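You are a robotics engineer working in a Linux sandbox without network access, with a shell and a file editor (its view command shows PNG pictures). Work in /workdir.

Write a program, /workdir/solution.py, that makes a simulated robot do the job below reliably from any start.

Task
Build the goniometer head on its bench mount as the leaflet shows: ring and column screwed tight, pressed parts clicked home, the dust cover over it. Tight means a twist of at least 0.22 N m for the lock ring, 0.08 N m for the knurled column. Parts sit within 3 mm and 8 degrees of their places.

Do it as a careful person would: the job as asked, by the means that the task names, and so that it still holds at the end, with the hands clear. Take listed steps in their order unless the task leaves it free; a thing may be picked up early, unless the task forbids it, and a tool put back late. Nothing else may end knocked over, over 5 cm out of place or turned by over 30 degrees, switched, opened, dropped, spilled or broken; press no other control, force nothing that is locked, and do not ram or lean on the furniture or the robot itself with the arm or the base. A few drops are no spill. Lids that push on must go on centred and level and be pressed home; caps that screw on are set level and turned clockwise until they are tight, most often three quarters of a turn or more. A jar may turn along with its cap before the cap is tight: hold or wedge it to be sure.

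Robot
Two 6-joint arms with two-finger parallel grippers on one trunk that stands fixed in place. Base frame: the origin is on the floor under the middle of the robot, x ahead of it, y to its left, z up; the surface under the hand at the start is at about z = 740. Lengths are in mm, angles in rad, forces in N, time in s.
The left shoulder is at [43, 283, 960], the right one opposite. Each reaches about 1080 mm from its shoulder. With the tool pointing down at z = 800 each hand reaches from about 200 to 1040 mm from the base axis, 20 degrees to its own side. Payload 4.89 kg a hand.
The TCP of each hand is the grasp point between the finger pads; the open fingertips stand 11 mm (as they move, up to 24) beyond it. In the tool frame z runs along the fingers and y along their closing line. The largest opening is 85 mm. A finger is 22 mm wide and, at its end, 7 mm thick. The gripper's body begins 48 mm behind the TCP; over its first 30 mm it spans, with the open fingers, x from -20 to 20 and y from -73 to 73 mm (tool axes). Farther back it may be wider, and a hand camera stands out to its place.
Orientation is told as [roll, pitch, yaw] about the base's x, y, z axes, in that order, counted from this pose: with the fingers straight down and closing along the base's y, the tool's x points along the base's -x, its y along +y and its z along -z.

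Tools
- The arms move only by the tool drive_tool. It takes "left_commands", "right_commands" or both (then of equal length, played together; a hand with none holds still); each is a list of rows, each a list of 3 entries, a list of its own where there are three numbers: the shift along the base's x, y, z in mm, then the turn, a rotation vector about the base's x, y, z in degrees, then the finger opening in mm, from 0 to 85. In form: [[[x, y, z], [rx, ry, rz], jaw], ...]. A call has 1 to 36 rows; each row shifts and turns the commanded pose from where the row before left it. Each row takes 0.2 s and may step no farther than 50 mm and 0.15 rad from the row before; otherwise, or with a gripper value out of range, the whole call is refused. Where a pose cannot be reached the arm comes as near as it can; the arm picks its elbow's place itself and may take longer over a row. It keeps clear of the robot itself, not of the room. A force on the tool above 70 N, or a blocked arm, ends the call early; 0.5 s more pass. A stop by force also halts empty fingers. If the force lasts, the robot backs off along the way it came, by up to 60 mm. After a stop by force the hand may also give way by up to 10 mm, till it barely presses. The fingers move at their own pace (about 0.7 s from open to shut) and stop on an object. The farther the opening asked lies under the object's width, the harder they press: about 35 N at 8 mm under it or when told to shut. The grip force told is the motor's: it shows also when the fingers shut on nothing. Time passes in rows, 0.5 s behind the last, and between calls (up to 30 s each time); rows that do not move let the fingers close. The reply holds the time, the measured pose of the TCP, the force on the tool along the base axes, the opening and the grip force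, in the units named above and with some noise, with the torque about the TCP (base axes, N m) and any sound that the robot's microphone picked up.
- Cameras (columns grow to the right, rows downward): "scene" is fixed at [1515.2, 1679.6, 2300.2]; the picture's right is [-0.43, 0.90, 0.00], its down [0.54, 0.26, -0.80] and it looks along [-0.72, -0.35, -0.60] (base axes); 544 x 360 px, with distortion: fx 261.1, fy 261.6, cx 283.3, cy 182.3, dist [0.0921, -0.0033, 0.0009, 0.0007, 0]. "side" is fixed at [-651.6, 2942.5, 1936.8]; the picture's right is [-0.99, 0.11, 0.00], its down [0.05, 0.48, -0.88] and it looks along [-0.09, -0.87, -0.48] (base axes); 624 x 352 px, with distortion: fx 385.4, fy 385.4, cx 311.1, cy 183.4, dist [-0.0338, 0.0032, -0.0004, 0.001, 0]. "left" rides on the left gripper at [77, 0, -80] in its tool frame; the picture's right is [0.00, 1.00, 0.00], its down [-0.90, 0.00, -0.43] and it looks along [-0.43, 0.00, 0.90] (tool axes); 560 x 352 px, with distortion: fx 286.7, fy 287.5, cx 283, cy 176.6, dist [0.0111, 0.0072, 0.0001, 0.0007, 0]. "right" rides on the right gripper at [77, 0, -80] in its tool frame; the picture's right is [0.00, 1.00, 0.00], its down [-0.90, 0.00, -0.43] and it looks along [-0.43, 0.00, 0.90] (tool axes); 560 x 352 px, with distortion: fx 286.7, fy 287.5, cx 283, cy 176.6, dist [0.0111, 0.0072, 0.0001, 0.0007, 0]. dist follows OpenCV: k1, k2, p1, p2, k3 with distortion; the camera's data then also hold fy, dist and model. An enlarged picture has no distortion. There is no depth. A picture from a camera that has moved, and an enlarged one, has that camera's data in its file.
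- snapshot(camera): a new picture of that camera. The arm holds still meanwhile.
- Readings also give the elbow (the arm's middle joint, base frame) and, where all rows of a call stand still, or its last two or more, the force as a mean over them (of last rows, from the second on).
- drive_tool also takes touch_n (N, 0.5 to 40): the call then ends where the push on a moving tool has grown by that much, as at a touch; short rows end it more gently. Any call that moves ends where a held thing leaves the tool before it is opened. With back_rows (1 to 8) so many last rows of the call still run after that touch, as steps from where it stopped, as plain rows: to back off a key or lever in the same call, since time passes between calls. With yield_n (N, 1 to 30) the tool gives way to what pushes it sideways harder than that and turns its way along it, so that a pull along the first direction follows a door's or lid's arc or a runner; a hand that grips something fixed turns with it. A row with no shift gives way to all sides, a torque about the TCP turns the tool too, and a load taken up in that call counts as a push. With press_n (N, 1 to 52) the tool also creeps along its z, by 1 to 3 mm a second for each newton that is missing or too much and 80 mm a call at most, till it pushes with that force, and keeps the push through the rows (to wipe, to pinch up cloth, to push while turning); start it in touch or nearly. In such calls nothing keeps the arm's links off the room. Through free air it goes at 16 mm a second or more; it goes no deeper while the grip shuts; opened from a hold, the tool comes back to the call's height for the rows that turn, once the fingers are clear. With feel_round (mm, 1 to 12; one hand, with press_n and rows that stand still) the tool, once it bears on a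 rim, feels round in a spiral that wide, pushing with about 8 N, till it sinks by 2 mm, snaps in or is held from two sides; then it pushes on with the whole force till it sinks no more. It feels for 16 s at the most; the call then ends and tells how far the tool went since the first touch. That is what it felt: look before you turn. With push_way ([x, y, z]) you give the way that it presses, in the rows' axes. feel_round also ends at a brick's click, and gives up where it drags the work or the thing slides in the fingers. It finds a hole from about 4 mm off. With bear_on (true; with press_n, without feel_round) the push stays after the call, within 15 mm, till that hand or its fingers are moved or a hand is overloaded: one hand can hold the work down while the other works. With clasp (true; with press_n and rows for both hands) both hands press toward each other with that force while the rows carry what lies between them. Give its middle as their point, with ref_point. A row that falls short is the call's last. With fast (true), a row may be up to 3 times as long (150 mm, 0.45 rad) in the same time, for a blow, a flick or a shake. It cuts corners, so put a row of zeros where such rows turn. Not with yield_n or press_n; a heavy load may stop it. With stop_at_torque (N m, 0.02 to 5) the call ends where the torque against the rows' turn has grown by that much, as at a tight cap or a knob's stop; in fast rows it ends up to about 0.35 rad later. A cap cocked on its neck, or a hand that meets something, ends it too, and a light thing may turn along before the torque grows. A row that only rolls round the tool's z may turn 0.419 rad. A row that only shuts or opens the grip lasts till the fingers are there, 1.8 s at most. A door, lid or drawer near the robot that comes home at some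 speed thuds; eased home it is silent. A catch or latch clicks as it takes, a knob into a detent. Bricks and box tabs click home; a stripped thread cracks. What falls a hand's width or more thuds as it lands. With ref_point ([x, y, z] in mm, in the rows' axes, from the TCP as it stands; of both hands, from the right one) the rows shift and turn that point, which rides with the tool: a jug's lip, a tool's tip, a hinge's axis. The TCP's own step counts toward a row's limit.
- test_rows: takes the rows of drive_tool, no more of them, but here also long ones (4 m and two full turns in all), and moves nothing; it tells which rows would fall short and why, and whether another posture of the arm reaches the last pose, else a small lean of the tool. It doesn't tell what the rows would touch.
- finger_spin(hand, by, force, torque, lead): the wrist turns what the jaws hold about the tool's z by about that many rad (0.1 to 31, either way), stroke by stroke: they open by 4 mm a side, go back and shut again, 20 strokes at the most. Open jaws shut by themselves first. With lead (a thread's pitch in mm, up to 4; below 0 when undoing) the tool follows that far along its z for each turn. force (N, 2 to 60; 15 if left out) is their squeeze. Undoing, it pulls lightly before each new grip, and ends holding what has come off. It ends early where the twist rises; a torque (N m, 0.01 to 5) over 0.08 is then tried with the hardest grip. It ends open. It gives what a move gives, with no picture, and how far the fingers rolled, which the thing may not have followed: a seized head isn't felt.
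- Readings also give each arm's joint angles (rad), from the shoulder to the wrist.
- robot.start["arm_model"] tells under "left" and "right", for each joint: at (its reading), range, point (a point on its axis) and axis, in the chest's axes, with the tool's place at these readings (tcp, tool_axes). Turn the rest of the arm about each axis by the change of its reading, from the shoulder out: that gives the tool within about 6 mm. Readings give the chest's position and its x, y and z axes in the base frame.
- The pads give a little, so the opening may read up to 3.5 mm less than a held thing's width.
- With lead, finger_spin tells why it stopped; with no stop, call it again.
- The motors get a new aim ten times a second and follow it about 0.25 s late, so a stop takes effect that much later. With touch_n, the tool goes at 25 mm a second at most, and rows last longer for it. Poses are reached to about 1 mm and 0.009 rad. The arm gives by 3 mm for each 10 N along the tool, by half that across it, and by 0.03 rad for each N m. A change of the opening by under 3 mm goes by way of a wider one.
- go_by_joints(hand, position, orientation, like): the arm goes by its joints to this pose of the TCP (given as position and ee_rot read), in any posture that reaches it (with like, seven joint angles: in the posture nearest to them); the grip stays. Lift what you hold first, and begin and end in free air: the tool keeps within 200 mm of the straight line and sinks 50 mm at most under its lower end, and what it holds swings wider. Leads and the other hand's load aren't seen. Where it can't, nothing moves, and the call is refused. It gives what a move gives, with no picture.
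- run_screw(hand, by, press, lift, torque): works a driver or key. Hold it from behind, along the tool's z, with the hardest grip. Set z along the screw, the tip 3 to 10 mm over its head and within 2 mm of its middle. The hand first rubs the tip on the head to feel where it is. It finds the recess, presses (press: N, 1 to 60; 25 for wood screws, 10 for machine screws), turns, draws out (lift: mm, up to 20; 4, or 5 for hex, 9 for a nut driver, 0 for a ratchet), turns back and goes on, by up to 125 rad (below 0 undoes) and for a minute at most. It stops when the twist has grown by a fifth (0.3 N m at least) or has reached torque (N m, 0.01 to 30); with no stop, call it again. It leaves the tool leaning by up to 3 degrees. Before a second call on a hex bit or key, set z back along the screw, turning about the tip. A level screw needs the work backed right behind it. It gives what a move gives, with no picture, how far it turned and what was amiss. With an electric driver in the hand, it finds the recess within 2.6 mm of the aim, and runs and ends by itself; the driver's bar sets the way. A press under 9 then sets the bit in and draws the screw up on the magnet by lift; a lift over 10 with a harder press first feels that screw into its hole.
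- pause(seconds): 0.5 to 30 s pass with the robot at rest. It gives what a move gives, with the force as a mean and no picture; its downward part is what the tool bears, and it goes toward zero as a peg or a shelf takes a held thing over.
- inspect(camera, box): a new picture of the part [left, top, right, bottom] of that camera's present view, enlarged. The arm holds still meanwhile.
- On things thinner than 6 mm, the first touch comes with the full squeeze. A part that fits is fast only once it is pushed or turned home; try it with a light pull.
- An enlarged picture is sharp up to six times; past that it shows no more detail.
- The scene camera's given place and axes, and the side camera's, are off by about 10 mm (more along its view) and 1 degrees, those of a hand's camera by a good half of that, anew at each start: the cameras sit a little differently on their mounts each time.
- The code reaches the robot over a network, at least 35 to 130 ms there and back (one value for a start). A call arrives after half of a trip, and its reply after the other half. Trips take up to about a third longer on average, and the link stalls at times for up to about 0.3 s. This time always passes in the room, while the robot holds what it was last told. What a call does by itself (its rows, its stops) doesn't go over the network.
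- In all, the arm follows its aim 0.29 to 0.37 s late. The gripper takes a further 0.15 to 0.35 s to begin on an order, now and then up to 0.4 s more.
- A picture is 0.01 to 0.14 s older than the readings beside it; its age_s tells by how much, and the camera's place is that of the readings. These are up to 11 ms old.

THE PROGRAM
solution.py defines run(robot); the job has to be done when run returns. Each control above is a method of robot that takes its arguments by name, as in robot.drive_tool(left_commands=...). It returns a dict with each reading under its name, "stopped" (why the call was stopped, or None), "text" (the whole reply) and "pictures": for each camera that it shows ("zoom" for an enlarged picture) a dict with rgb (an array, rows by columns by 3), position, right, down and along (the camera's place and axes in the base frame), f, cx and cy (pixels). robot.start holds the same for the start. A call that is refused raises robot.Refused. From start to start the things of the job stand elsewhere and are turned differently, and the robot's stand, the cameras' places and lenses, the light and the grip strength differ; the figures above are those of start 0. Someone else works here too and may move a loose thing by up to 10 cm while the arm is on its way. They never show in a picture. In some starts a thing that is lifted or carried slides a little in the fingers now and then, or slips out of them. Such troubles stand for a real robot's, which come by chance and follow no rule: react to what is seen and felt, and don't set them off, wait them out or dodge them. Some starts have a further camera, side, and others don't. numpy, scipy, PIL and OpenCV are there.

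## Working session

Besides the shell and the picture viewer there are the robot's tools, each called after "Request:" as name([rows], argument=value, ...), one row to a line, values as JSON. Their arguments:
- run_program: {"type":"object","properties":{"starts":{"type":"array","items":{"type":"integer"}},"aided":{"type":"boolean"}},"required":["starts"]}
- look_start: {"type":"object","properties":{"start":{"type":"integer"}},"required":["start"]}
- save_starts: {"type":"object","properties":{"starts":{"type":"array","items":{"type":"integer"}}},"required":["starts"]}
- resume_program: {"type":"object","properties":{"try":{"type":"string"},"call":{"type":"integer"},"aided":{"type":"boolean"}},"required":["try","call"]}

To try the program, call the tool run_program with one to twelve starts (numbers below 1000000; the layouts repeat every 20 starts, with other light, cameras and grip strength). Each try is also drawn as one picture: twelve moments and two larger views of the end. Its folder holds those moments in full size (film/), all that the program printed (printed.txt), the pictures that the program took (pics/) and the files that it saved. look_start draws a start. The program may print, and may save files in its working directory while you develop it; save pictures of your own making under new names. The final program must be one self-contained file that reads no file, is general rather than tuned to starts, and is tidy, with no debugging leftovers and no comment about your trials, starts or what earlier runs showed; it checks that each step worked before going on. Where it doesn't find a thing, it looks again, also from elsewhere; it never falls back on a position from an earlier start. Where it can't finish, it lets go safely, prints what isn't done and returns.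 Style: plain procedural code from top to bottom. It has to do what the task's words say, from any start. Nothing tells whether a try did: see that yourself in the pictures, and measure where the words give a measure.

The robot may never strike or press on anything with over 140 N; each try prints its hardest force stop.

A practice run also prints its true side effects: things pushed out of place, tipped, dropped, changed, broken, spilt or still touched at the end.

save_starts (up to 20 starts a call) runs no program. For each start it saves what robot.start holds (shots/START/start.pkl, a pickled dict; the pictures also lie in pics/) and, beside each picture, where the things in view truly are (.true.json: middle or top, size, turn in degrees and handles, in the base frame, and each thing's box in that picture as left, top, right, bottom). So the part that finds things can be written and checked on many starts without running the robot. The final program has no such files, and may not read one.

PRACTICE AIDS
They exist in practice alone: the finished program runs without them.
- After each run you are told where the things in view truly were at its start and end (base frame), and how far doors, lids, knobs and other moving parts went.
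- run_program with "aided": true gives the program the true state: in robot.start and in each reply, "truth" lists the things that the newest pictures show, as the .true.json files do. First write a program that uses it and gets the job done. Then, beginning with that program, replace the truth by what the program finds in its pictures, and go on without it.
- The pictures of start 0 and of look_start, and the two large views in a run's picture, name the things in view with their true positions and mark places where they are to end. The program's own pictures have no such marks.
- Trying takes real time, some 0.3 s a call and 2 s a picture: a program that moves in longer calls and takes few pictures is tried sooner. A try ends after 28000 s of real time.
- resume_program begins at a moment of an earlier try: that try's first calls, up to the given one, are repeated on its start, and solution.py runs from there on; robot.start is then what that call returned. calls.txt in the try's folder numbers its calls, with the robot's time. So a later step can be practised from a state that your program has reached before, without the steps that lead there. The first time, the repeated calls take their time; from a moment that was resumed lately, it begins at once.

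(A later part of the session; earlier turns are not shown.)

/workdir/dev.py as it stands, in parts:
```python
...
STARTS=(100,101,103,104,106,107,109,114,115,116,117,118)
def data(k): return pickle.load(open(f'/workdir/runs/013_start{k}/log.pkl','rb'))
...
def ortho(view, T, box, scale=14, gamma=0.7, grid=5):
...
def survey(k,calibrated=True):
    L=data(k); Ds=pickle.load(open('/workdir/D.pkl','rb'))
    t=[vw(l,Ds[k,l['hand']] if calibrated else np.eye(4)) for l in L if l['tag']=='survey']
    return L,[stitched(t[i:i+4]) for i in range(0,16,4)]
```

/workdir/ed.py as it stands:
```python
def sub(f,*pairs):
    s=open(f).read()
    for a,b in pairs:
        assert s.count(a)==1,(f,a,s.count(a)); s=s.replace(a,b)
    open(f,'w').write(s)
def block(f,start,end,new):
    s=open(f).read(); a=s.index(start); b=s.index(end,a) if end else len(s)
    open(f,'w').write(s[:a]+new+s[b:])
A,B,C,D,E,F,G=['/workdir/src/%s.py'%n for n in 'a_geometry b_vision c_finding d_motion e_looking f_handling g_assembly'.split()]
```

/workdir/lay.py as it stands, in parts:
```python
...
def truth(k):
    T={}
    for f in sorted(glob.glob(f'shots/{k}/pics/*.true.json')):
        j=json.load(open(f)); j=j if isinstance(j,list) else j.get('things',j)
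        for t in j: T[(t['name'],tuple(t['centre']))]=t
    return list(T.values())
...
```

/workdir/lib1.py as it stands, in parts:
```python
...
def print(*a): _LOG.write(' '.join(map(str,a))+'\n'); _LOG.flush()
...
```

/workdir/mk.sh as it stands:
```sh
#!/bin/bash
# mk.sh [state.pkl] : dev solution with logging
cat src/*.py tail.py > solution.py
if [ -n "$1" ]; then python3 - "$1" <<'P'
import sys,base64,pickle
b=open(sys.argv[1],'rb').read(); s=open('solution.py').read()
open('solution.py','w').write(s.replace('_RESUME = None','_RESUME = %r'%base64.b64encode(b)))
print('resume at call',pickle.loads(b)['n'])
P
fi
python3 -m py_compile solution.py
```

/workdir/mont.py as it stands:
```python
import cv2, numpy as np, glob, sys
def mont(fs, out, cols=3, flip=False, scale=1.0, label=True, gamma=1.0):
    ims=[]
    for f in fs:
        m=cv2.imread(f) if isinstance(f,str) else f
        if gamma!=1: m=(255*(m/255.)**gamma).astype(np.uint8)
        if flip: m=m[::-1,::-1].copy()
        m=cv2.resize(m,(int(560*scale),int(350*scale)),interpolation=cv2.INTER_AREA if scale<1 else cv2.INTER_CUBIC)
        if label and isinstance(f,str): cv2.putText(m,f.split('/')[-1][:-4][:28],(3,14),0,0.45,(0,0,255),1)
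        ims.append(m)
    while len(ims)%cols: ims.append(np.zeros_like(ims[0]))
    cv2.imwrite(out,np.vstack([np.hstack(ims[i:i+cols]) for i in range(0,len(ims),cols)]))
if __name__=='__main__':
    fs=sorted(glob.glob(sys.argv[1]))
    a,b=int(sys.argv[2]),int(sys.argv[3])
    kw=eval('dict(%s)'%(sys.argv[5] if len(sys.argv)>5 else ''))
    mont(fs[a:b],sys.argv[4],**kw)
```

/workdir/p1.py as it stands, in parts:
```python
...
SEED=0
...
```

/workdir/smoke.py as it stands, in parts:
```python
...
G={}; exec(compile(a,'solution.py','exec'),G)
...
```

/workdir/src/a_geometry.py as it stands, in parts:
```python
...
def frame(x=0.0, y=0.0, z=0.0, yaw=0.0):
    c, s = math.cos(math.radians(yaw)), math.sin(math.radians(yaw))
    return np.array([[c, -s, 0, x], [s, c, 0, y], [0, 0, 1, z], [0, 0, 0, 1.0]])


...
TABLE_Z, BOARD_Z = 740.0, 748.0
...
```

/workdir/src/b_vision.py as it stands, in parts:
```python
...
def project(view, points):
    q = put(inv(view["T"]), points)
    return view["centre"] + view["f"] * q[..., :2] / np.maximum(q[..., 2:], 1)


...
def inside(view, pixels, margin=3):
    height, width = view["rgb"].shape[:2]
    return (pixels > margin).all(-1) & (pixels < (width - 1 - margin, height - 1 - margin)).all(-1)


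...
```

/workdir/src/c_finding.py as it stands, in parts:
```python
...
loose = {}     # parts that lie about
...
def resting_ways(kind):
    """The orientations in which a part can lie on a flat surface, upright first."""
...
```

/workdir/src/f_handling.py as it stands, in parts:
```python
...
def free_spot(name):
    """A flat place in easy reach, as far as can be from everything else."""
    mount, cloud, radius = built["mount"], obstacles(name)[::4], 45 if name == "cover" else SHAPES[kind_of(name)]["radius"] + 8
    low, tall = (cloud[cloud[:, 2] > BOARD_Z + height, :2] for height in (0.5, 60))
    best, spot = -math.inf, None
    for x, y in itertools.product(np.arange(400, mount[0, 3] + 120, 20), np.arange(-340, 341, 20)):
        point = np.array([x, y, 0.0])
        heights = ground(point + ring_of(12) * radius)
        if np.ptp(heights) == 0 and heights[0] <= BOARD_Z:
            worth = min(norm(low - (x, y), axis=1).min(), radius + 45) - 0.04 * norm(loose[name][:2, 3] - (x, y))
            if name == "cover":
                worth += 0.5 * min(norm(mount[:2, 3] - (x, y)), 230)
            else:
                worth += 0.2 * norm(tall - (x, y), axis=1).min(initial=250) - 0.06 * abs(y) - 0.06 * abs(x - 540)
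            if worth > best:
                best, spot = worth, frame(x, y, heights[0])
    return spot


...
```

```bash
cd /workdir && cat p1.py w9.py w10.py smoke.py; cat dev.py | head -60; ls runs shots
```

```text
from dev import *
import lay
def setup(k):
    scenery.clear(); built.clear(); loose.clear(); held.clear()
    now.update(pickle.load(open(f'/workdir/shots/{k%20}/start.pkl','rb')))
    if k>=100: TR=data(k)[-1]['truth']
    else: TR=lay.truth(k)
    tr={t['name']:t for t in TR}; built['mount']=scenery['board']=truth_pose(tr['bench mount'])
    l=tr.get('goniometer head leaflet')
    scenery['leaflet']=frame(*l['centre'][:2],740,l['yaw']+90)@frame(-94) if l else built['mount']@frame(180,0,-8)
    n=0
    for t in TR:
        kind=KIND.get(t['name'])
        if not kind or kind=='mount': continue
        name=kind
        if kind=='pin':
            if any(norm(centre_of('pin',T)-t['centre'])<8 for o,T in loose.items() if 'pin' in o): continue
            n+=1; name+=str(n)
        sh=SHAPES[kind]
        if t['tilt']>60:
            T=frame(0,0,740,np.random.default_rng(k+SEED).uniform(0,360))@resting_ways(kind)[1]
        else: T=frame(0,0,t['foot_top_z'][0],t['yaw']+90)
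        T=frame(*(np.array(t['centre'])-centre_of(kind,T))[:2])@T
        if 0<t['tilt']<60:
            T=min(tipped(sh,T,(1,2,4,6,9,12)),key=lambda T:abs(tilt_of(T)-t['tilt'])); T=frame(*(np.array(t['centre'])-centre_of(kind,T))[:2])@T
        loose[name]=T
SEED=0
def desc(name,c):
    hand,grip,w,o,goal=c; T=loose[name]; a=T@grip; b=goal@grip; tip=put(grip,[0,0,fingertip(w)])
    return '%s w%d+%d tip%s y%d/%d%s'%(hand[0],w,o-w,tip.round(0).astype(int).tolist(),yaw_of(a@DOWN),yaw_of(b@DOWN),' lean%d/%d'%(tilt_of(a@DOWN),tilt_of(b@DOWN)) if tilt_of(a@DOWN)+tilt_of(b@DOWN)>2 else '')
if __name__=='__main__':
  for k in map(int,sys.argv[1:]):
    setup(k); o=[]
    for name in ORDER:
        if name in loose:
            t0=time.time(); c=plan(name,seat_goals(name))
            o.append(name+' '+(desc(name,c) if c else 'NONE')+(' %.0fs'%(time.time()-t0) if time.time()-t0>2 else '')); del loose[name]
        built[name]=seat_of(name)
    print(k,' | '.join(o).replace(', ',','),flush=True)
from p1 import *
# plans for parts that must be set aside first
for k,name in ((0,'cup'),(14,'column'),(6,'pin2'),(9,'pin2'),(16,'pin1'),(16,'pin2')):
  for SEED in (0,1,2):
    import p1; p1.SEED=SEED*7; setup(k)
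    for n in ORDER[:ORDER.index(name)]: loose.pop(n,0); built[n]=seat_of(n)
    if name not in loose: continue
    o=[]
    for step in range(4):
        t0=time.time(); c=plan(name,seat_goals(name)) or plan(name,seat_goals(name),0.4)
        if c: o.append('FIT '+desc(name,c)); break
        got=[]
        import dev
        G=plan.__globals__; G['pick']=lambda *a:True; G['put_down']=lambda h,g:got.append(g)
        T0=loose[name]
        if not set_aside(name): o.append('STUCK'); break
        loose[name]=got[0]; o.append('aside %s t%d %.0fs'%(got[0][:2,3].round(),tilt_of(got[0]),time.time()-t0))
    print(k,name,o,flush=True)
from p1 import *
import p1
for k,name in ((0,'cup'),(14,'column'),(6,'pin2')):
    setup(k)
    for n in ORDER[:ORDER.index(name)]: loose.pop(n,0); built[n]=seat_of(n)
    T=loose[name]; kind=kind_of(name); print(k,name,T[:3,3],T[:3,2],'leaflet',scenery['leaflet'][:3,3],'mount',built['mount'][:2,3],{n:norm(P[:2,3]-T[:2,3]).round() for n,P in loose.items()})
    cloud=obstacles(name); own=put(T,skin(SHAPES[kind])); o=[]
    for grip,width,faces,lean in holds(kind,T):
        wider = own[np.abs(put(inv(T @ grip), own)[:, 1]) > width / 2 + 0.5]
        d=depth_limits(T@grip,hand_boxes(width+6,width),np.vstack([cloud,np.c_[wider,np.full(len(wider),1.5)]])); f=firmness(faces,width,d).max()
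        if f>0.25: o.append('%d/%d/%d f%.1f %s'%(lean,yaw_of(T@grip@DOWN),tilt_of(T@grip@DOWN),f,''.join(h[0] for h in SIDE if arm_fits(h,T@grip,cloud))))
    print(o[:40]); print('spot',free_spot(name))
import os,pickle,sys
import p1, numpy as np
k=int(sys.argv[1]); p1.setup(k); TL=dict(p1.loose); TM=p1.built['mount']; TS=dict(p1.scenery)
os.makedirs('/tmp/smoke',exist_ok=True); src=open('/workdir/solution.py').read(); os.chdir('/tmp/smoke')
a,b=src.split('# ================================================================ DEV ONLY')
G={}; exec(compile(a,'solution.py','exec'),G)
G['fit']=lambda s,T,*a,**k:(T,0.8); G['locate']=lambda s,P,*a,**k:[(1,T) for T in P]; G['likeliest']=lambda k,T,*a:(T,0.8)
G['calibrate']=lambda v,m:(np.eye(4),m,0.8); G['find_scenery']=lambda v:G['scenery'].update(TS)
def sightings(kind,views,upright,near=None,together=False):
    if kind=='mount': return [(0.8,kind,TM)]
    return [(0.8,kind,T) for n,T in TL.items() if n.rstrip('12')==kind and upright and (near is None or np.linalg.norm(T[:2,3]-near[:2])<45)]
G['sightings']=sightings; G['refined']=lambda k,T,v:(0.05,T); G['keyed']=lambda T,v:T
exec(compile('\n'*a.count('\n')+b,'solution.py','exec'),G)
from scipy.spatial.transform import Rotation as R
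class Robot:
    class Refused(Exception): pass
    def __init__(s):
        s.start=pickle.load(open(f'/workdir/shots/{k%20}/start.pkl','rb')); s.r=dict(s.start); s.r['text']=''; s.rolled=0; s.part=None
        s.T={h:p1.frame(*s.r[h+'_position']) for h in ('left','right')}
    def drive_tool(s,**a):
        s.r['stopped']=None; s.r['text']=''
        for h in ('left','right'):
            rows=a.get(h+'_commands',[]); assert len(rows)<=36
            for d,r,j in rows:
                roll=abs(np.radians(r)@s.T[h][:3,2]); 
                assert np.linalg.norm(d)<=50 and 0<=j<=85 and (np.linalg.norm(np.radians(r))<=0.15 or roll<=0.419 and np.linalg.norm(np.radians(r))-roll<1e-3),(d,r,j)
                s.T[h][:3,3]+=d; s.T[h][:3,:3]=R.from_rotvec(np.radians(r)).as_matrix()@s.T[h][:3,:3]; s.r['clock']+=0.2
                s.r[h+'_joint angles']=list(s.r[h+'_joint angles']); s.r[h+'_joint angles'][6]+=np.radians(r[2])*(1 if h=='left' else -1)
                cur=G['_D']['cur']; w=s.r[h+'_opening']
                if j==0 and w>0 and cur and not s.part:
                    tip=s.T[h][:3,3]; s.part=cur
                    s.r[h+'_opening']=s.w
                elif j>0:
                    if s.part and G['_D'].get('last'): 
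                        n,T=G['_D'].pop('last'); TL[min(TL,key=lambda o:np.linalg.norm(TL[o][:3,3]-n[:3,3]))]=T
                    s.r[h+'_opening']=j; s.part=None
                if j==0 and 'stop_at_torque' in a or s.rolled>25.5 and j==0:
                    s.rolled+=-np.radians(r[2])
                    if s.rolled>25.1: s.r[h+'_moment']=[0,0,(s.rolled-25.1)*0.5]; s.r['stopped']='torque' if 'stop_at_torque' in a else None
                    if s.r['stopped']: s.rolled+=0.45; break
            if rows:
                if G['held']: G['_D']['last']=(G['held']['origin'],s.T[h]@G['DOWN']@G['held']['pose'])
                s.r[h+'_position']=s.T[h][:3,3].tolist(); s.r[h+'_ee_rot']=R.from_matrix(s.T[h][:3,:3]).as_euler('xyz').tolist()
                an=G['angles_for'](h,s.T[h]@G['DOWN'])
                if an is None: G['_log']('NOREACH')
                else: 
                    if abs(an[6]-s.r[h+'_joint angles'][6])>3: G['_log']('WRAP',an[6],s.r[h+'_joint angles'][6])
                    s.r[h+'_joint angles']=an.tolist()
        return s.r
    def pause(s,seconds): return s.r
    def inspect(s,camera,box):
        assert 0<=box[0]<box[2]<=560 and 0<=box[1]<box[3]<=352,box
        return dict(s.r,pictures=dict(zoom=dict(rgb=np.zeros((350,560,3),np.uint8),f=286*560/(box[2]-box[0]),cx=280,cy=175)))
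rob=Robot()
pk=G['pick']
def pick(n,h,g,w,o): rob.w=w; rob.rolled=0; rob.r[h+'_moment']=[0,0,0]; return pk(n,h,g,w,o)
G['pick']=pick
G['run'](rob)
import glob,pickle,time,sys
exec(''.join(open(f).read() for f in sorted(glob.glob('/workdir/src/*.py'))))
np.set_printoptions(precision=2,suppress=True,linewidth=200)
if 'PAD' not in globals(): PAD=120
CAM0=frame(77,0,-80); CAM0[:3,:3]=Rotation.from_matrix(np.array([[0,1,0],[-0.9028,0,-0.43],[-0.43,0,0.9028]]).T).as_matrix()
def vw(l,D=np.eye(4)):
    return view_of(l['pic'],l[l['hand']],D,l.get('open',(85,85))[l['hand']=='right'])
STARTS=(100,101,103,104,106,107,109,114,115,116,117,118)
def data(k): return pickle.load(open(f'/workdir/runs/013_start{k}/log.pkl','rb'))
def draw(items,view,k=1,gamma=0.7,flip=True):
    m=cv2.resize((255*(view['rgb'][:,:,::-1]/255.)**gamma).astype(np.uint8),None,fx=k,fy=k,interpolation=cv2.INTER_CUBIC)
    for shape,T in items:
        W,N,e,s=measure(shape,T,view,0.4)
        for (u,v),g in zip(project(view,W),s):
            cv2.circle(m,(int((u+0.5)*k*16-8),int((v+0.5)*k*16-8)),12,(0,255,0) if g>0.5 else (255,0,255),-1,cv2.LINE_AA,4)
    return m[::-1,::-1].copy() if flip else m
def ortho(view, T, box, scale=14, gamma=0.7, grid=5):
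    x0,x1,y0,y1=box
    X,Y=np.meshgrid(x0+(np.arange(int((x1-x0)*scale))+0.5)/scale, y1-(np.arange(int((y1-y0)*scale))+0.5)/scale)
    uv=project(view,put(T,np.dstack([X,Y,0*X]))).astype(np.float32)
    m=cv2.remap(view['rgb'],uv[...,0],uv[...,1],cv2.INTER_CUBIC)[:,:,::-1]
    m=(255*(m/255.)**gamma).astype(np.uint8).copy(); o=m.copy()
    for k in range(int(math.ceil(x0/grid))*grid,int(x1)+1,grid):
        u=int((k-x0)*scale); cv2.line(o,(u,0),(u,9999),(0,0,255),1); cv2.putText(m,str(k),(u+1,10),0,0.35,(255,0,0),1); cv2.putText(o,str(k),(u+1,10),0,0.35,(255,0,0),1)
    for k in range(int(math.ceil(y0/grid))*grid,int(y1)+1,grid):
        u=int((y1-k)*scale); cv2.line(o,(0,u),(9999,u),(0,0,255),1); cv2.putText(m,str(k),(1,u-1),0,0.35,(255,0,0),1); cv2.putText(o,str(k),(1,u-1),0,0.35,(255,0,0),1)
    return cv2.addWeighted(m,0.65,o,0.35,0)
from mont import mont
NAME={'base':'head base','ring':'lock ring','rail':'rail plate','lower':'lower slide','upper':'upper slide','pin':'stop pin','column':'knurled column','cup':'pin cup','sample':'orange sample pin','cover':'dust cover','mount':'bench mount'}
KIND={v:k for k,v in NAME.items()}
def truth_pose(t):
    n=KIND[t['name']]; o={'rail':(0,4.25),'lower':(-4.25,0)}.get(n,(0,0))
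    return frame(*t['centre'][:2],t['foot_top_z'][0],t['yaw']+90)@frame(-o[0],-o[1])
def centre_of(kind,T):
    P=SHAPES[kind]['points']; return put(T,(P.min(0)+P.max(0))/2)
def survey(k,calibrated=True):
    L=data(k); Ds=pickle.load(open('/workdir/D.pkl','rb'))
    t=[vw(l,Ds[k,l['hand']] if calibrated else np.eye(4)) for l in L if l['tag']=='survey']
    return L,[stitched(t[i:i+4]) for i in range(0,16,4)]
runs:
002_start1
003_start1
004_start0
005_start11
006_start0
006_start1
006_start11
007_start16
007_start8
008_start19
009_start19
010_start19
011_start39
011_start59
011_start79
012_start39
012_start59
012_start79
013_start100
013_start101
013_start103
013_start104
013_start106
013_start107
013_start109
013_start114
013_start115
013_start116
013_start117
013_start118
014_start19
015_start19
015_start22
015_start25
015_start30
016_start200
016_start201
016_start202
016_start203
016_start206
016_start207
016_start209
016_start214
016_start215
016_start216
016_start217
016_start218

shots:
0
1
10
11
12
13
14
15
16
17
18
19
2
3
4
5
6
7
8
9
```

```bash
cd /workdir && export OMP_NUM_THREADS=1 OPENBLAS_NUM_THREADS=1 && cat lay.py | head -30; python3 - <<'P'
import lay
for k in (0,6,14,9,16,7):
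    TR=lay.truth(k)
    print(k)
    for t in TR:
        if t['name'] in ('goniometer head leaflet','bench mount') or t.get('tilt',0)>5 or 'cover' in t['name']: print('   ',t)
P
python3 w10.py
```

```text
import json,glob,sys
def truth(k):
    T={}
    for f in sorted(glob.glob(f'shots/{k}/pics/*.true.json')):
        j=json.load(open(f)); j=j if isinstance(j,list) else j.get('things',j)
        for t in j: T[(t['name'],tuple(t['centre']))]=t
    return list(T.values())
if __name__=='__main__':
    for k in range(20):
        print(k,' '.join('%s(%d,%d,%d%s%s)'%(t['name'].split()[-1][:4] if 'slide' not in t['name'] and 'sample' not in t['name'] else t['name'][:3],*t['centre'][:2],t['foot_top_z'][0],',y%d'%t['yaw'] if t['name'] in('head base','rail plate','lower slide','upper slide') else '',',T%d'%t['tilt'] if t.get('tilt') else '') for t in sorted(truth(k),key=lambda t:t['name']) if 'board' not in t['name'] and 'leaflet' not in t['name']))
0
    {'name': 'dust cover', 'centre': [550.0, -354.0, 824.0], 'size': [78.0, 78.0, 160.0], 'yaw': 177.0, 'tilt': 7, 'foot_top_z': [738.0, 910.0], 'box': [124, 115, 136, 135]}
    {'name': 'pin cup', 'centre': [840.0, -2.0, 749.0], 'size': [18.0, 18.0, 14.0], 'yaw': -88.0, 'tilt': 90, 'foot_top_z': [738.0, 759.0]}
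    {'name': 'bench mount', 'centre': [670.0, -30.0, 767.0], 'size': [110.0, 110.0, 38.0], 'yaw': -90.0, 'tilt': 0, 'foot_top_z': [748.0, 786.0], 'box': [96, 143, 111, 151]}
6
    {'name': 'dust cover', 'centre': [732.0, -189.0, 828.0], 'size': [78.0, 78.0, 160.0], 'yaw': 168.0, 'tilt': 0, 'foot_top_z': [748.0, 908.0], 'box': [239, 90, 250, 113]}
    {'name': 'rail plate', 'centre': [498.0, 224.0, 753.0], 'size': [50.0, 30.0, 14.0], 'yaw': -139.0, 'tilt': 12, 'foot_top_z': [740.0, 765.0], 'box': [233, 125, 241, 129]}
    {'name': 'stop pin', 'centre': [495.0, -227.0, 746.0], 'size': [12.0, 12.0, 30.0], 'yaw': 90.0, 'tilt': 90, 'foot_top_z': [739.0, 753.0]}
    {'name': 'stop pin', 'centre': [790.0, -82.0, 746.0], 'size': [12.0, 12.0, 30.0], 'yaw': 90.0, 'tilt': 90, 'foot_top_z': [738.0, 754.0]}
    {'name': 'bench mount', 'centre': [620.0, -30.0, 767.0], 'size': [110.0, 110.0, 38.0], 'yaw': -90.0, 'tilt': 0, 'foot_top_z': [748.0, 786.0], 'box': [237, 112, 252, 119]}
14
    {'name': 'lower slide', 'centre': [755.0, 237.0, 756.0], 'size': [30.0, 50.0, 19.0], 'yaw': 113.0, 'tilt': 17, 'foot_top_z': [740.0, 772.0], 'box': [66, 181, 75, 188]}
    {'name': 'dust cover', 'centre': [786.0, -342.0, 826.0], 'size': [78.0, 78.0, 160.0], 'yaw': 179.0, 'tilt': 12, 'foot_top_z': [740.0, 913.0], 'box': [79, 134, 98, 156]}
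    {'name': 'rail plate', 'centre': [504.0, -260.0, 753.0], 'size': [50.0, 30.0, 14.0], 'yaw': 97.0, 'tilt': 21, 'foot_top_z': [740.0, 766.0]}
    {'name': 'knurled column', 'centre': [792.0, -217.0, 751.0], 'size': [22.0, 22.0, 30.0], 'yaw': 95.0, 'tilt': 82, 'foot_top_z': [734.0, 768.0]}
    {'name': 'bench mount', 'centre': [620.0, -80.0, 767.0], 'size': [110.0, 110.0, 38.0], 'yaw': -90.0, 'tilt': 0, 'foot_top_z': [748.0, 786.0], 'box': [96, 160, 113, 169]}
    {'name': 'goniometer head leaflet', 'centre': [900.0, -80.0, 873.0], 'size': [420.0, 193.0, 265.0], 'yaw': -90.0, 'tilt': 0, 'foot_top_z': [740.0, 1005.0], 'box': [34, 125, 85, 183]}
9
    {'name': 'dust cover', 'centre': [854.0, -281.0, 824.0], 'size': [78.0, 78.0, 160.0], 'yaw': 57.0, 'tilt': 7, 'foot_top_z': [739.0, 909.0], 'box': [95, 87, 108, 108]}
    {'name': 'stop pin', 'centre': [573.0, -308.0, 746.0], 'size': [12.0, 12.0, 30.0], 'yaw': 180.0, 'tilt': 90, 'foot_top_z': [739.0, 753.0]}
    {'name': 'bench mount', 'centre': [670.0, 20.0, 767.0], 'size': [110.0, 110.0, 38.0], 'yaw': -90.0, 'tilt': 0, 'foot_top_z': [748.0, 786.0], 'box': [101, 116, 117, 123]}
16
    {'name': 'dust cover', 'centre': [579.0, -407.0, 820.0], 'size': [78.0, 78.0, 160.0], 'yaw': -1.0, 'tilt': 0, 'foot_top_z': [740.0, 900.0], 'box': [95, 199, 114, 224]}
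    {'name': 'stop pin', 'centre': [486.0, -105.0, 746.0], 'size': [12.0, 12.0, 30.0], 'yaw': -89.0, 'tilt': 90, 'foot_top_z': [739.0, 753.0]}
    {'name': 'bench mount', 'centre': [620.0, -30.0, 767.0], 'size': [110.0, 110.0, 38.0], 'yaw': -90.0, 'tilt': 0, 'foot_top_z': [748.0, 786.0], 'box': [134, 229, 153, 241]}
    {'name': 'goniometer head leaflet', 'centre': [890.0, -86.0, 873.0], 'size': [420.0, 193.0, 265.0], 'yaw': -89.0, 'tilt': 0, 'foot_top_z': [740.0, 1005.0], 'box': [46, 217, 139, 283]}
7
    {'name': 'dust cover', 'centre': [617.0, -258.0, 828.0], 'size': [78.0, 78.0, 160.0], 'yaw': -122.0, 'tilt': 0, 'foot_top_z': [748.0, 908.0], 'box': [142, 67, 155, 89]}
    {'name': 'pin cup', 'centre': [738.0, -26.0, 749.0], 'size': [18.0, 18.0, 14.0], 'yaw': -88.0, 'tilt': 90, 'foot_top_z': [736.0, 761.0]}
    {'name': 'bench mount', 'centre': [570.0, -30.0, 767.0], 'size': [110.0, 110.0, 38.0], 'yaw': -90.0, 'tilt': 0, 'foot_top_z': [748.0, 786.0], 'box': [135, 93, 151, 101]}
    {'name': 'goniometer head leaflet', 'centre': [859.0, -40.0, 873.0], 'size': [420.0, 193.0, 265.0], 'yaw': -92.0, 'tilt': 0, 'foot_top_z': [740.0, 1005.0], 'box': [75, 55, 133, 109]}
0 cup [844.56   3.31 748.97] [-0.65 -0.76  0.  ] leaflet [850. -30. 740.] mount [670. -30.] {'sample': np.float64(362.0), 'cover': np.float64(454.0), 'cup': np.float64(0.0)}
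[]
spot [[  1.  -0.   0. 400.]
 [  0.   1.   0.   0.]
 [  0.   0.   1. 740.]
 [  0.   0.   0.   1.]]
14 column [ 784.69 -203.9   750.78] [ 0.49 -0.87  0.  ] leaflet [806. -80. 740.] mount [620. -80.] {'sample': np.float64(249.0), 'cover': np.float64(139.0), 'column': np.float64(0.0), 'cup': np.float64(123.0)}
[]
spot [[  1.  -0.   0. 540.]
 [  0.   1.   0. 160.]
 [  0.   0.   1. 748.]
 [  0.   0.   0.   1.]]
6 pin2 [804.57 -78.44 745.88] [-0.97 -0.24  0.  ] leaflet [800. -30. 740.] mount [620. -30.] {'sample': np.float64(309.0), 'cover': np.float64(132.0), 'pin2': np.float64(0.0), 'cup': np.float64(314.0)}
[]
spot [[  1.  -0.   0. 480.]
 [  0.   1.   0. 220.]
 [  0.   0.   1. 740.]
 [  0.   0.   0.   1.]]
```

```bash
cd /workdir && export OMP_NUM_THREADS=1 OPENBLAS_NUM_THREADS=1 && python3 - <<'P'
from dev import *
for k in STARTS:
    TR=data(k)[-1]['truth']
    m=[t for t in TR if t['name']=='bench mount'][0]
    print(k,'mount',m['centre'][:2],[ (t['name'][-7:],t['centre'],t['yaw'],t.get('tilt')) for t in TR if 'leaflet' in t['name'] or t.get('tilt',0)>60])
P
ls runs/016_start200 runs/016_start206 runs/016_start214; for s in 200 206 214; do grep -h "=get_bearings" runs/016_start$s/log.txt | cut -c1-900; done
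```

```text
100 mount [670.0, -30.0] [('pin cup', [840.0, -2.0, 749.0], -88.0, 90), ('leaflet', [960.0, -29.0, 873.0], -92.0, 0)]
101 mount [570.0, 20.0] [('leaflet', [862.0, 13.0, 873.0], -89.0, 0)]
103 mount [570.0, 20.0] [('leaflet', [851.0, 52.0, 873.0], -91.0, 0)]
104 mount [570.0, -30.0] [('leaflet', [852.0, 36.0, 873.0], -91.0, 0)]
106 mount [620.0, -30.0] [('top pin', [495.0, -227.0, 746.0], 90.0, 90), ('top pin', [790.0, -82.0, 746.0], 90.0, 90), ('leaflet', [906.0, -57.0, 873.0], -92.0, 0)]
107 mount [570.0, -30.0] [('pin cup', [738.0, -26.0, 749.0], -88.0, 90), ('leaflet', [859.0, -40.0, 873.0], -92.0, 0)]
109 mount [670.0, 20.0] [('top pin', [573.0, -308.0, 746.0], 180.0, 90), ('leaflet', [943.0, 34.0, 873.0], -90.0, 0)]
114 mount [620.0, -80.0] [(' column', [792.0, -217.0, 751.0], 95.0, 82), ('leaflet', [900.0, -80.0, 873.0], -90.0, 0)]
115 mount [570.0, -80.0] [('leaflet', [850.0, 32.0, 873.0], -90.0, 0)]
116 mount [620.0, -30.0] [('top pin', [486.0, -105.0, 746.0], -89.0, 90), ('top pin', [495.0, -306.0, 746.0], 94.0, 90), ('leaflet', [890.0, -86.0, 873.0], -89.0, 0)]
117 mount [670.0, 20.0] [('leaflet', [943.0, 101.0, 873.0], -88.0, 0)]
118 mount [670.0, 20.0] [('leaflet', [947.0, 35.0, 873.0], -88.0, 0)]
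runs/016_start200:
log.txt
pics
printed.txt
solution.py

runs/016_start206:
calls.txt
film
film.png
log.txt
pics
printed.txt
solution.py

runs/016_start214:
log.txt
pics
printed.txt
solution.py
```

```bash
cd /workdir && export OMP_NUM_THREADS=1 OPENBLAS_NUM_THREADS=1 && for s in 200 206 214; do grep -h "=get_bearings\|@get_b" -m2 runs/016_start$s/log.txt | cut -c1-900; wc -l runs/016_start$s/log.txt; ls runs/016_start$s/pics | wc -l; done; cat rp.py w6.py; ls runs/016_start206/pics | head -40 | tr '\n' ' '
```

```text
@get_bearings 
25 runs/016_start200/log.txt
48
@get_bearings 
39 runs/016_start206/log.txt
60
@get_bearings 
25 runs/016_start214/log.txt
48
from dev import *
from PIL import Image
def pics(run):
    P=pickle.load(open(f'/workdir/runs/{run}/pics.pkl','rb'))
    F=sorted(glob.glob(f'/workdir/runs/{run}/pics/*_zoom.png'),key=lambda f:int(f.split('/')[-1].split('_')[0]))
    for p,f in zip(P,F): p['run']=run; p['file']=f
    return P
def view(p,seat=None):
    rgb=np.array(Image.open(p['file']).convert('RGB'))
    return view_of(dict(rgb=rgb,f=p['f'],cx=p['cx'],cy=p['cy']),p['tool'],p['seating'] if seat is None else seat,p['opening'])
def restore(p):
    for k in ('scenery','built','loose','held'): globals()[k].clear(); globals()[k].update(p['state'][k])
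def tr(p,kind,near=None):
    ts=[t for t in p['truth'] or [] if t['name']==NAME[kind_of(kind)]]
    return min(ts,key=lambda t:0 if near is None else norm(t['centre']-near[:3])) if ts else None
from rp import *
import resource,cProfile,pstats
def shots_of(P,seat,first=0):
    out=[]
    for i in range(first,first+20,5):
        h=P[i]['hand']; vs=[view(p,seat.get(h)) for p in P[i:i+5]]
        out.append((h,vs[4],stitched(vs[:4])))
    return out
def go(run):
    P=pics(run); seat={h:[p for p in P[32:] if p['hand']==h][0]['seating'] for h in SIDE}
    restore(P[32]); loose.clear(); leads.clear(); scenery.pop('leaflet',0)
    shots=shots_of(P,seat); t=time.process_time()
    mounts = sightings("mount", [view for shot in shots for view in shot[1:]], True); t1=time.process_time()
    find_scenery([view for shot in shots for view in shot[1:]]); t2=time.process_time()
    take_stock(shots)
    print(run,'cpu %.0f %.0f %.0f'%(t1-t,t2-t1,time.process_time()-t2),'MB',resource.getrusage(0).ru_maxrss//1000,'mount %.2f'%max(m[0] for m in mounts),'cover',loose['cover'][:3,3].round(),len(loose))
if __name__=='__main__':
    pr=cProfile.Profile(); pr.enable()
    for r in sys.argv[1:]: go(r)
    pr.disable(); pstats.Stats(pr).sort_stats('cumtime').print_stats(22)
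000_left.json 000_left.png 000_right.json 000_right.png 000_scene.json 000_scene.png 000_side.json 000_side.png 003_zoom.json 003_zoom.png 004_zoom.json 004_zoom.png 005_zoom.json 005_zoom.png 006_zoom.json 006_zoom.png 007_zoom.json 007_zoom.png 008_zoom.json 008_zoom.png 009_zoom.json 009_zoom.png 010_zoom.json 010_zoom.png 011_zoom.json 011_zoom.png 013_zoom.json 013_zoom.png 017_zoom.json 017_zoom.png 018_zoom.json 018_zoom.png 019_zoom.json 019_zoom.png 020_zoom.json 020_zoom.png 021_zoom.json 021_zoom.png 022_zoom.json 022_zoom.png 
```

```bash
cd /workdir && export OMP_NUM_THREADS=1 OPENBLAS_NUM_THREADS=1 && cat > w11.py <<'P'
from dev import *
ims=[]
for k,pt in ((100,(840,-2,749)),(106,(790,-82,746)),(114,(792,-217,751))):
    L,V=survey(k)
    best=None
    for v in V:
        uv=project(v,np.array(pt,float))
        if inside(v,uv,30):
            best=v
            ims.append(ortho(v,frame(*pt),(-50,50,-50,50),scale=4,grid=10))
            break
cv2.imwrite('v.png',np.hstack(ims)); print(len(ims))
P
python3 w11.py
```

```text
3
```

View /workdir/v.png

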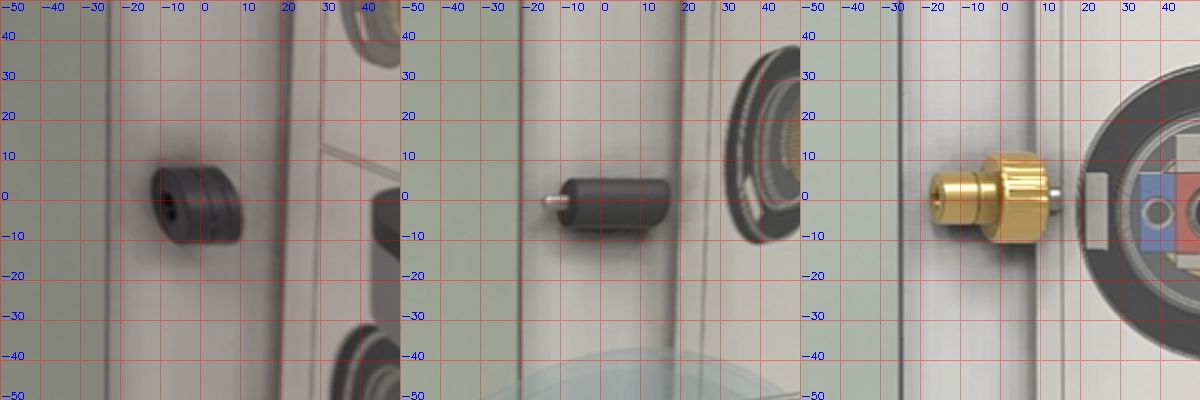

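```bash
cd /workdir && export OMP_NUM_THREADS=1 OPENBLAS_NUM_THREADS=1 && python3 - <<'P'
s=open('p1.py').read()
s=s.replace("T=frame(0,0,740,np.random.default_rng(k+SEED).uniform(0,360))@resting_ways(kind)[1]","T=frame(0,0,740,np.random.default_rng(k+SEED).uniform(0,360) if SEED else 0)@resting_ways(kind)[1]")
open('p1.py','w').write(s)
s=open('w9.py').read()
s=s.replace("((0,'cup'),(14,'column'),(6,'pin2'),(9,'pin2'),(16,'pin1'),(16,'pin2'))","((100,'cup'),(114,'column'),(106,'pin1'),(106,'pin2'),(107,'cup'),(109,'pin1'),(109,'pin2'),(116,'pin1'),(116,'pin2'))").replace("(0,1,2)","(0,)").replace("print(k,name,o","print(k,name,T00[:3,3].round(),T00[:3,2],o").replace("    o=[]\n","    o=[]; T00=loose[name]\n")
open('w9.py','w').write(s)
P
python3 w9.py
```

```text
100 cup [833.  -2. 749.] [ 1. -0.  0.] ['aside [393.   0.] t90 3s', 'FIT l w18+12 tip[-5, 0, 0] y0/-4 lean60/29']
114 column [ 777. -217.  751.] [1. 0. 0.] ['aside [525. 160.] t90 3s', 'FIT l w21+12 tip[2, 0, 14] y0/3 lean45/45']
106 pin1 [ 480. -227.  746.] [ 1. -0.  0.] ['FIT r w12+12 tip[-3, 0, 14] y0/-78 lean44/45']
106 pin2 [775. -82. 746.] [ 1. -0.  0.] ['aside [462. 220.] t89 3s', 'FIT l w12+12 tip[-5, 0, 17] y0/-3 lean59/29']
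107 cup [731. -26. 749.] [ 1. -0.  0.] ['aside [473. 240.] t90 3s', 'FIT l w18+12 tip[-2, 1, 3] y0/-4 lean60/29']
109 pin1 [614. 115. 748.] [0. 0. 1.] ['FIT l w12+12 tip[2, 2, 19] y6/-75']
109 pin2 [ 558. -308.  746.] [ 1. -0.  0.] ['aside [ 502. -220.] t89 2s', 'FIT r w12+12 tip[-5, 0, 17] y0/-3 lean59/29']
116 pin1 [ 471. -105.  746.] [ 1. -0.  0.] ['FIT r w12+12 tip[-3, 0, 15] y0/-78 lean44/45']
116 pin2 [ 480. -306.  746.] [ 1. -0.  0.] ['aside [ 382. -180.] t89 4s', 'FIT r w12+12 tip[-5, 0, 17] y0/-3 lean59/29']
```

```bash
cd /workdir && export OMP_NUM_THREADS=1 OPENBLAS_NUM_THREADS=1 && python3 - <<'P'
exec(open('ed.py').read())
sub(F,("worth += 0.2 * norm(tall - (x, y), axis=1).min(initial=250) - 0.06 * abs(y) - 0.06 * abs(x - 540)",
       "worth += 0.2 * norm(tall - (x, y), axis=1).min(initial=250) - 0.06 * abs(y) + 25 * (heights[0] == BOARD_Z)"))
P
python3 w9.py; python3 - <<'P'
s=open('/workdir/smoke.py').read()
s=s.replace("G['sightings']=sightings;","G['colours']=lambda v:{c:np.ones((350,560),bool) for c in G['COLOUR'].values()}; G['sightings']=sightings;")
open('/workdir/smoke.py','w').write(s)
P
./mk.sh; (time python3 smoke.py 119) 2>&1 | tail -5;
```

```text
100 cup [833.  -2. 749.] [ 1. -0.  0.] ['aside [573. 240.] t90 3s', 'FIT l w18+12 tip[-2, 1, 3] y0/-4 lean60/29']
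114 column [ 777. -217.  751.] [1. 0. 0.] ['aside [525. 160.] t90 3s', 'FIT l w21+12 tip[2, 0, 14] y0/3 lean45/45']
106 pin1 [ 480. -227.  746.] [ 1. -0.  0.] ['FIT r w12+12 tip[-3, 0, 14] y0/-78 lean44/45']
106 pin2 [775. -82. 746.] [ 1. -0.  0.] ['aside [522. 220.] t89 3s', 'FIT l w12+12 tip[-3, 0, 18] y0/-3 lean44/45']
107 cup [731. -26. 749.] [ 1. -0.  0.] ['aside [473. 240.] t90 3s', 'FIT l w18+12 tip[-2, 1, 3] y0/-4 lean60/29']
109 pin1 [614. 115. 748.] [0. 0. 1.] ['FIT l w12+12 tip[2, 2, 19] y6/-75']
109 pin2 [ 558. -308.  746.] [ 1. -0.  0.] ['aside [382. -60.] t89 2s', 'FIT r w12+12 tip[-5, 0, 17] y0/-3 lean59/29']
116 pin1 [ 471. -105.  746.] [ 1. -0.  0.] ['FIT r w12+12 tip[-3, 0, 15] y0/-78 lean44/45']
116 pin2 [ 480. -306.  746.] [ 1. -0.  0.] ['aside [522. 220.] t89 3s', 'FIT l w12+12 tip[-3, 0, 18] y0/-3 lean44/45']
FileNotFoundError: [Errno 2] No such file or directory: '/workdir/runs/013_start119/log.pkl'

real	0m0.883s
user	0m0.829s
sys	0m0.052s
```

```bash
cd /workdir && export OMP_NUM_THREADS=1 OPENBLAS_NUM_THREADS=1 && python3 - <<'P'
exec(open('ed.py').read())
sub(F,("np.arange(400, mount[0, 3] + 120, 20)","np.arange(460, mount[0, 3] + 120, 20)"))
P
python3 w9.py; ./mk.sh; (time python3 smoke.py 19) 2>&1 | tail -5; tail -3 /tmp/smoke/log.txt; grep -c NOREACH /tmp/smoke/log.txt
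```

```text
100 cup [833.  -2. 749.] [ 1. -0.  0.] ['aside [573. 240.] t90 4s', 'FIT l w18+12 tip[-2, 1, 3] y0/-4 lean60/29']
114 column [ 777. -217.  751.] [1. 0. 0.] ['aside [525. 160.] t90 3s', 'FIT l w21+12 tip[2, 0, 14] y0/3 lean45/45']
106 pin1 [ 480. -227.  746.] [ 1. -0.  0.] ['FIT r w12+12 tip[-3, 0, 14] y0/-78 lean44/45']
106 pin2 [775. -82. 746.] [ 1. -0.  0.] ['aside [522. 220.] t89 3s', 'FIT l w12+12 tip[-3, 0, 18] y0/-3 lean44/45']
107 cup [731. -26. 749.] [ 1. -0.  0.] ['aside [473. 240.] t90 4s', 'FIT l w18+12 tip[-2, 1, 3] y0/-4 lean60/29']
109 pin1 [614. 115. 748.] [0. 0. 1.] ['FIT l w12+12 tip[2, 2, 19] y6/-75']
109 pin2 [ 558. -308.  746.] [ 1. -0.  0.] ['aside [ 502. -220.] t89 3s', 'FIT r w12+12 tip[-5, 0, 17] y0/-3 lean59/29']
116 pin1 [ 471. -105.  746.] [ 1. -0.  0.] ['FIT r w12+12 tip[-3, 0, 15] y0/-78 lean44/45']
116 pin2 [ 480. -306.  746.] [ 1. -0.  0.] ['aside [522. 220.] t89 3s', 'FIT l w12+12 tip[-3, 0, 18] y0/-3 lean44/45']
The head is built and covered.

real	0m20.503s
user	0m20.039s
sys	0m0.252s
#455 t588 l1 d[0.0 0.0 0.0] r[0 0 0] j85  > [430.0 420.0 1060.0]  F[0.3 -0.7 0.0] Mz0.00 op85.0/0 
#456 t588 r2 d[0.0 0.0 75.0] r[0 0 0] j85  > [610.0 -30.0 1040.0]  F[1.2 -0.1 0.3] Mz0.00 op85.0/0 
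END t588 calls 456
0
```

```bash
cd /workdir && (nohup bash -c 'for i in $(seq 1 300); do echo $(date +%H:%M) $(free -m | awk "/Mem/{print \$3}") $(ps -eo rss,pcpu,comm --sort=-rss | head -10 | tail -9 | awk "{printf \"%d/%s \", \$1/1000,\$2}"); sleep 30; done' > mem.txt 2>&1 &)
```

```text
(no output)
```

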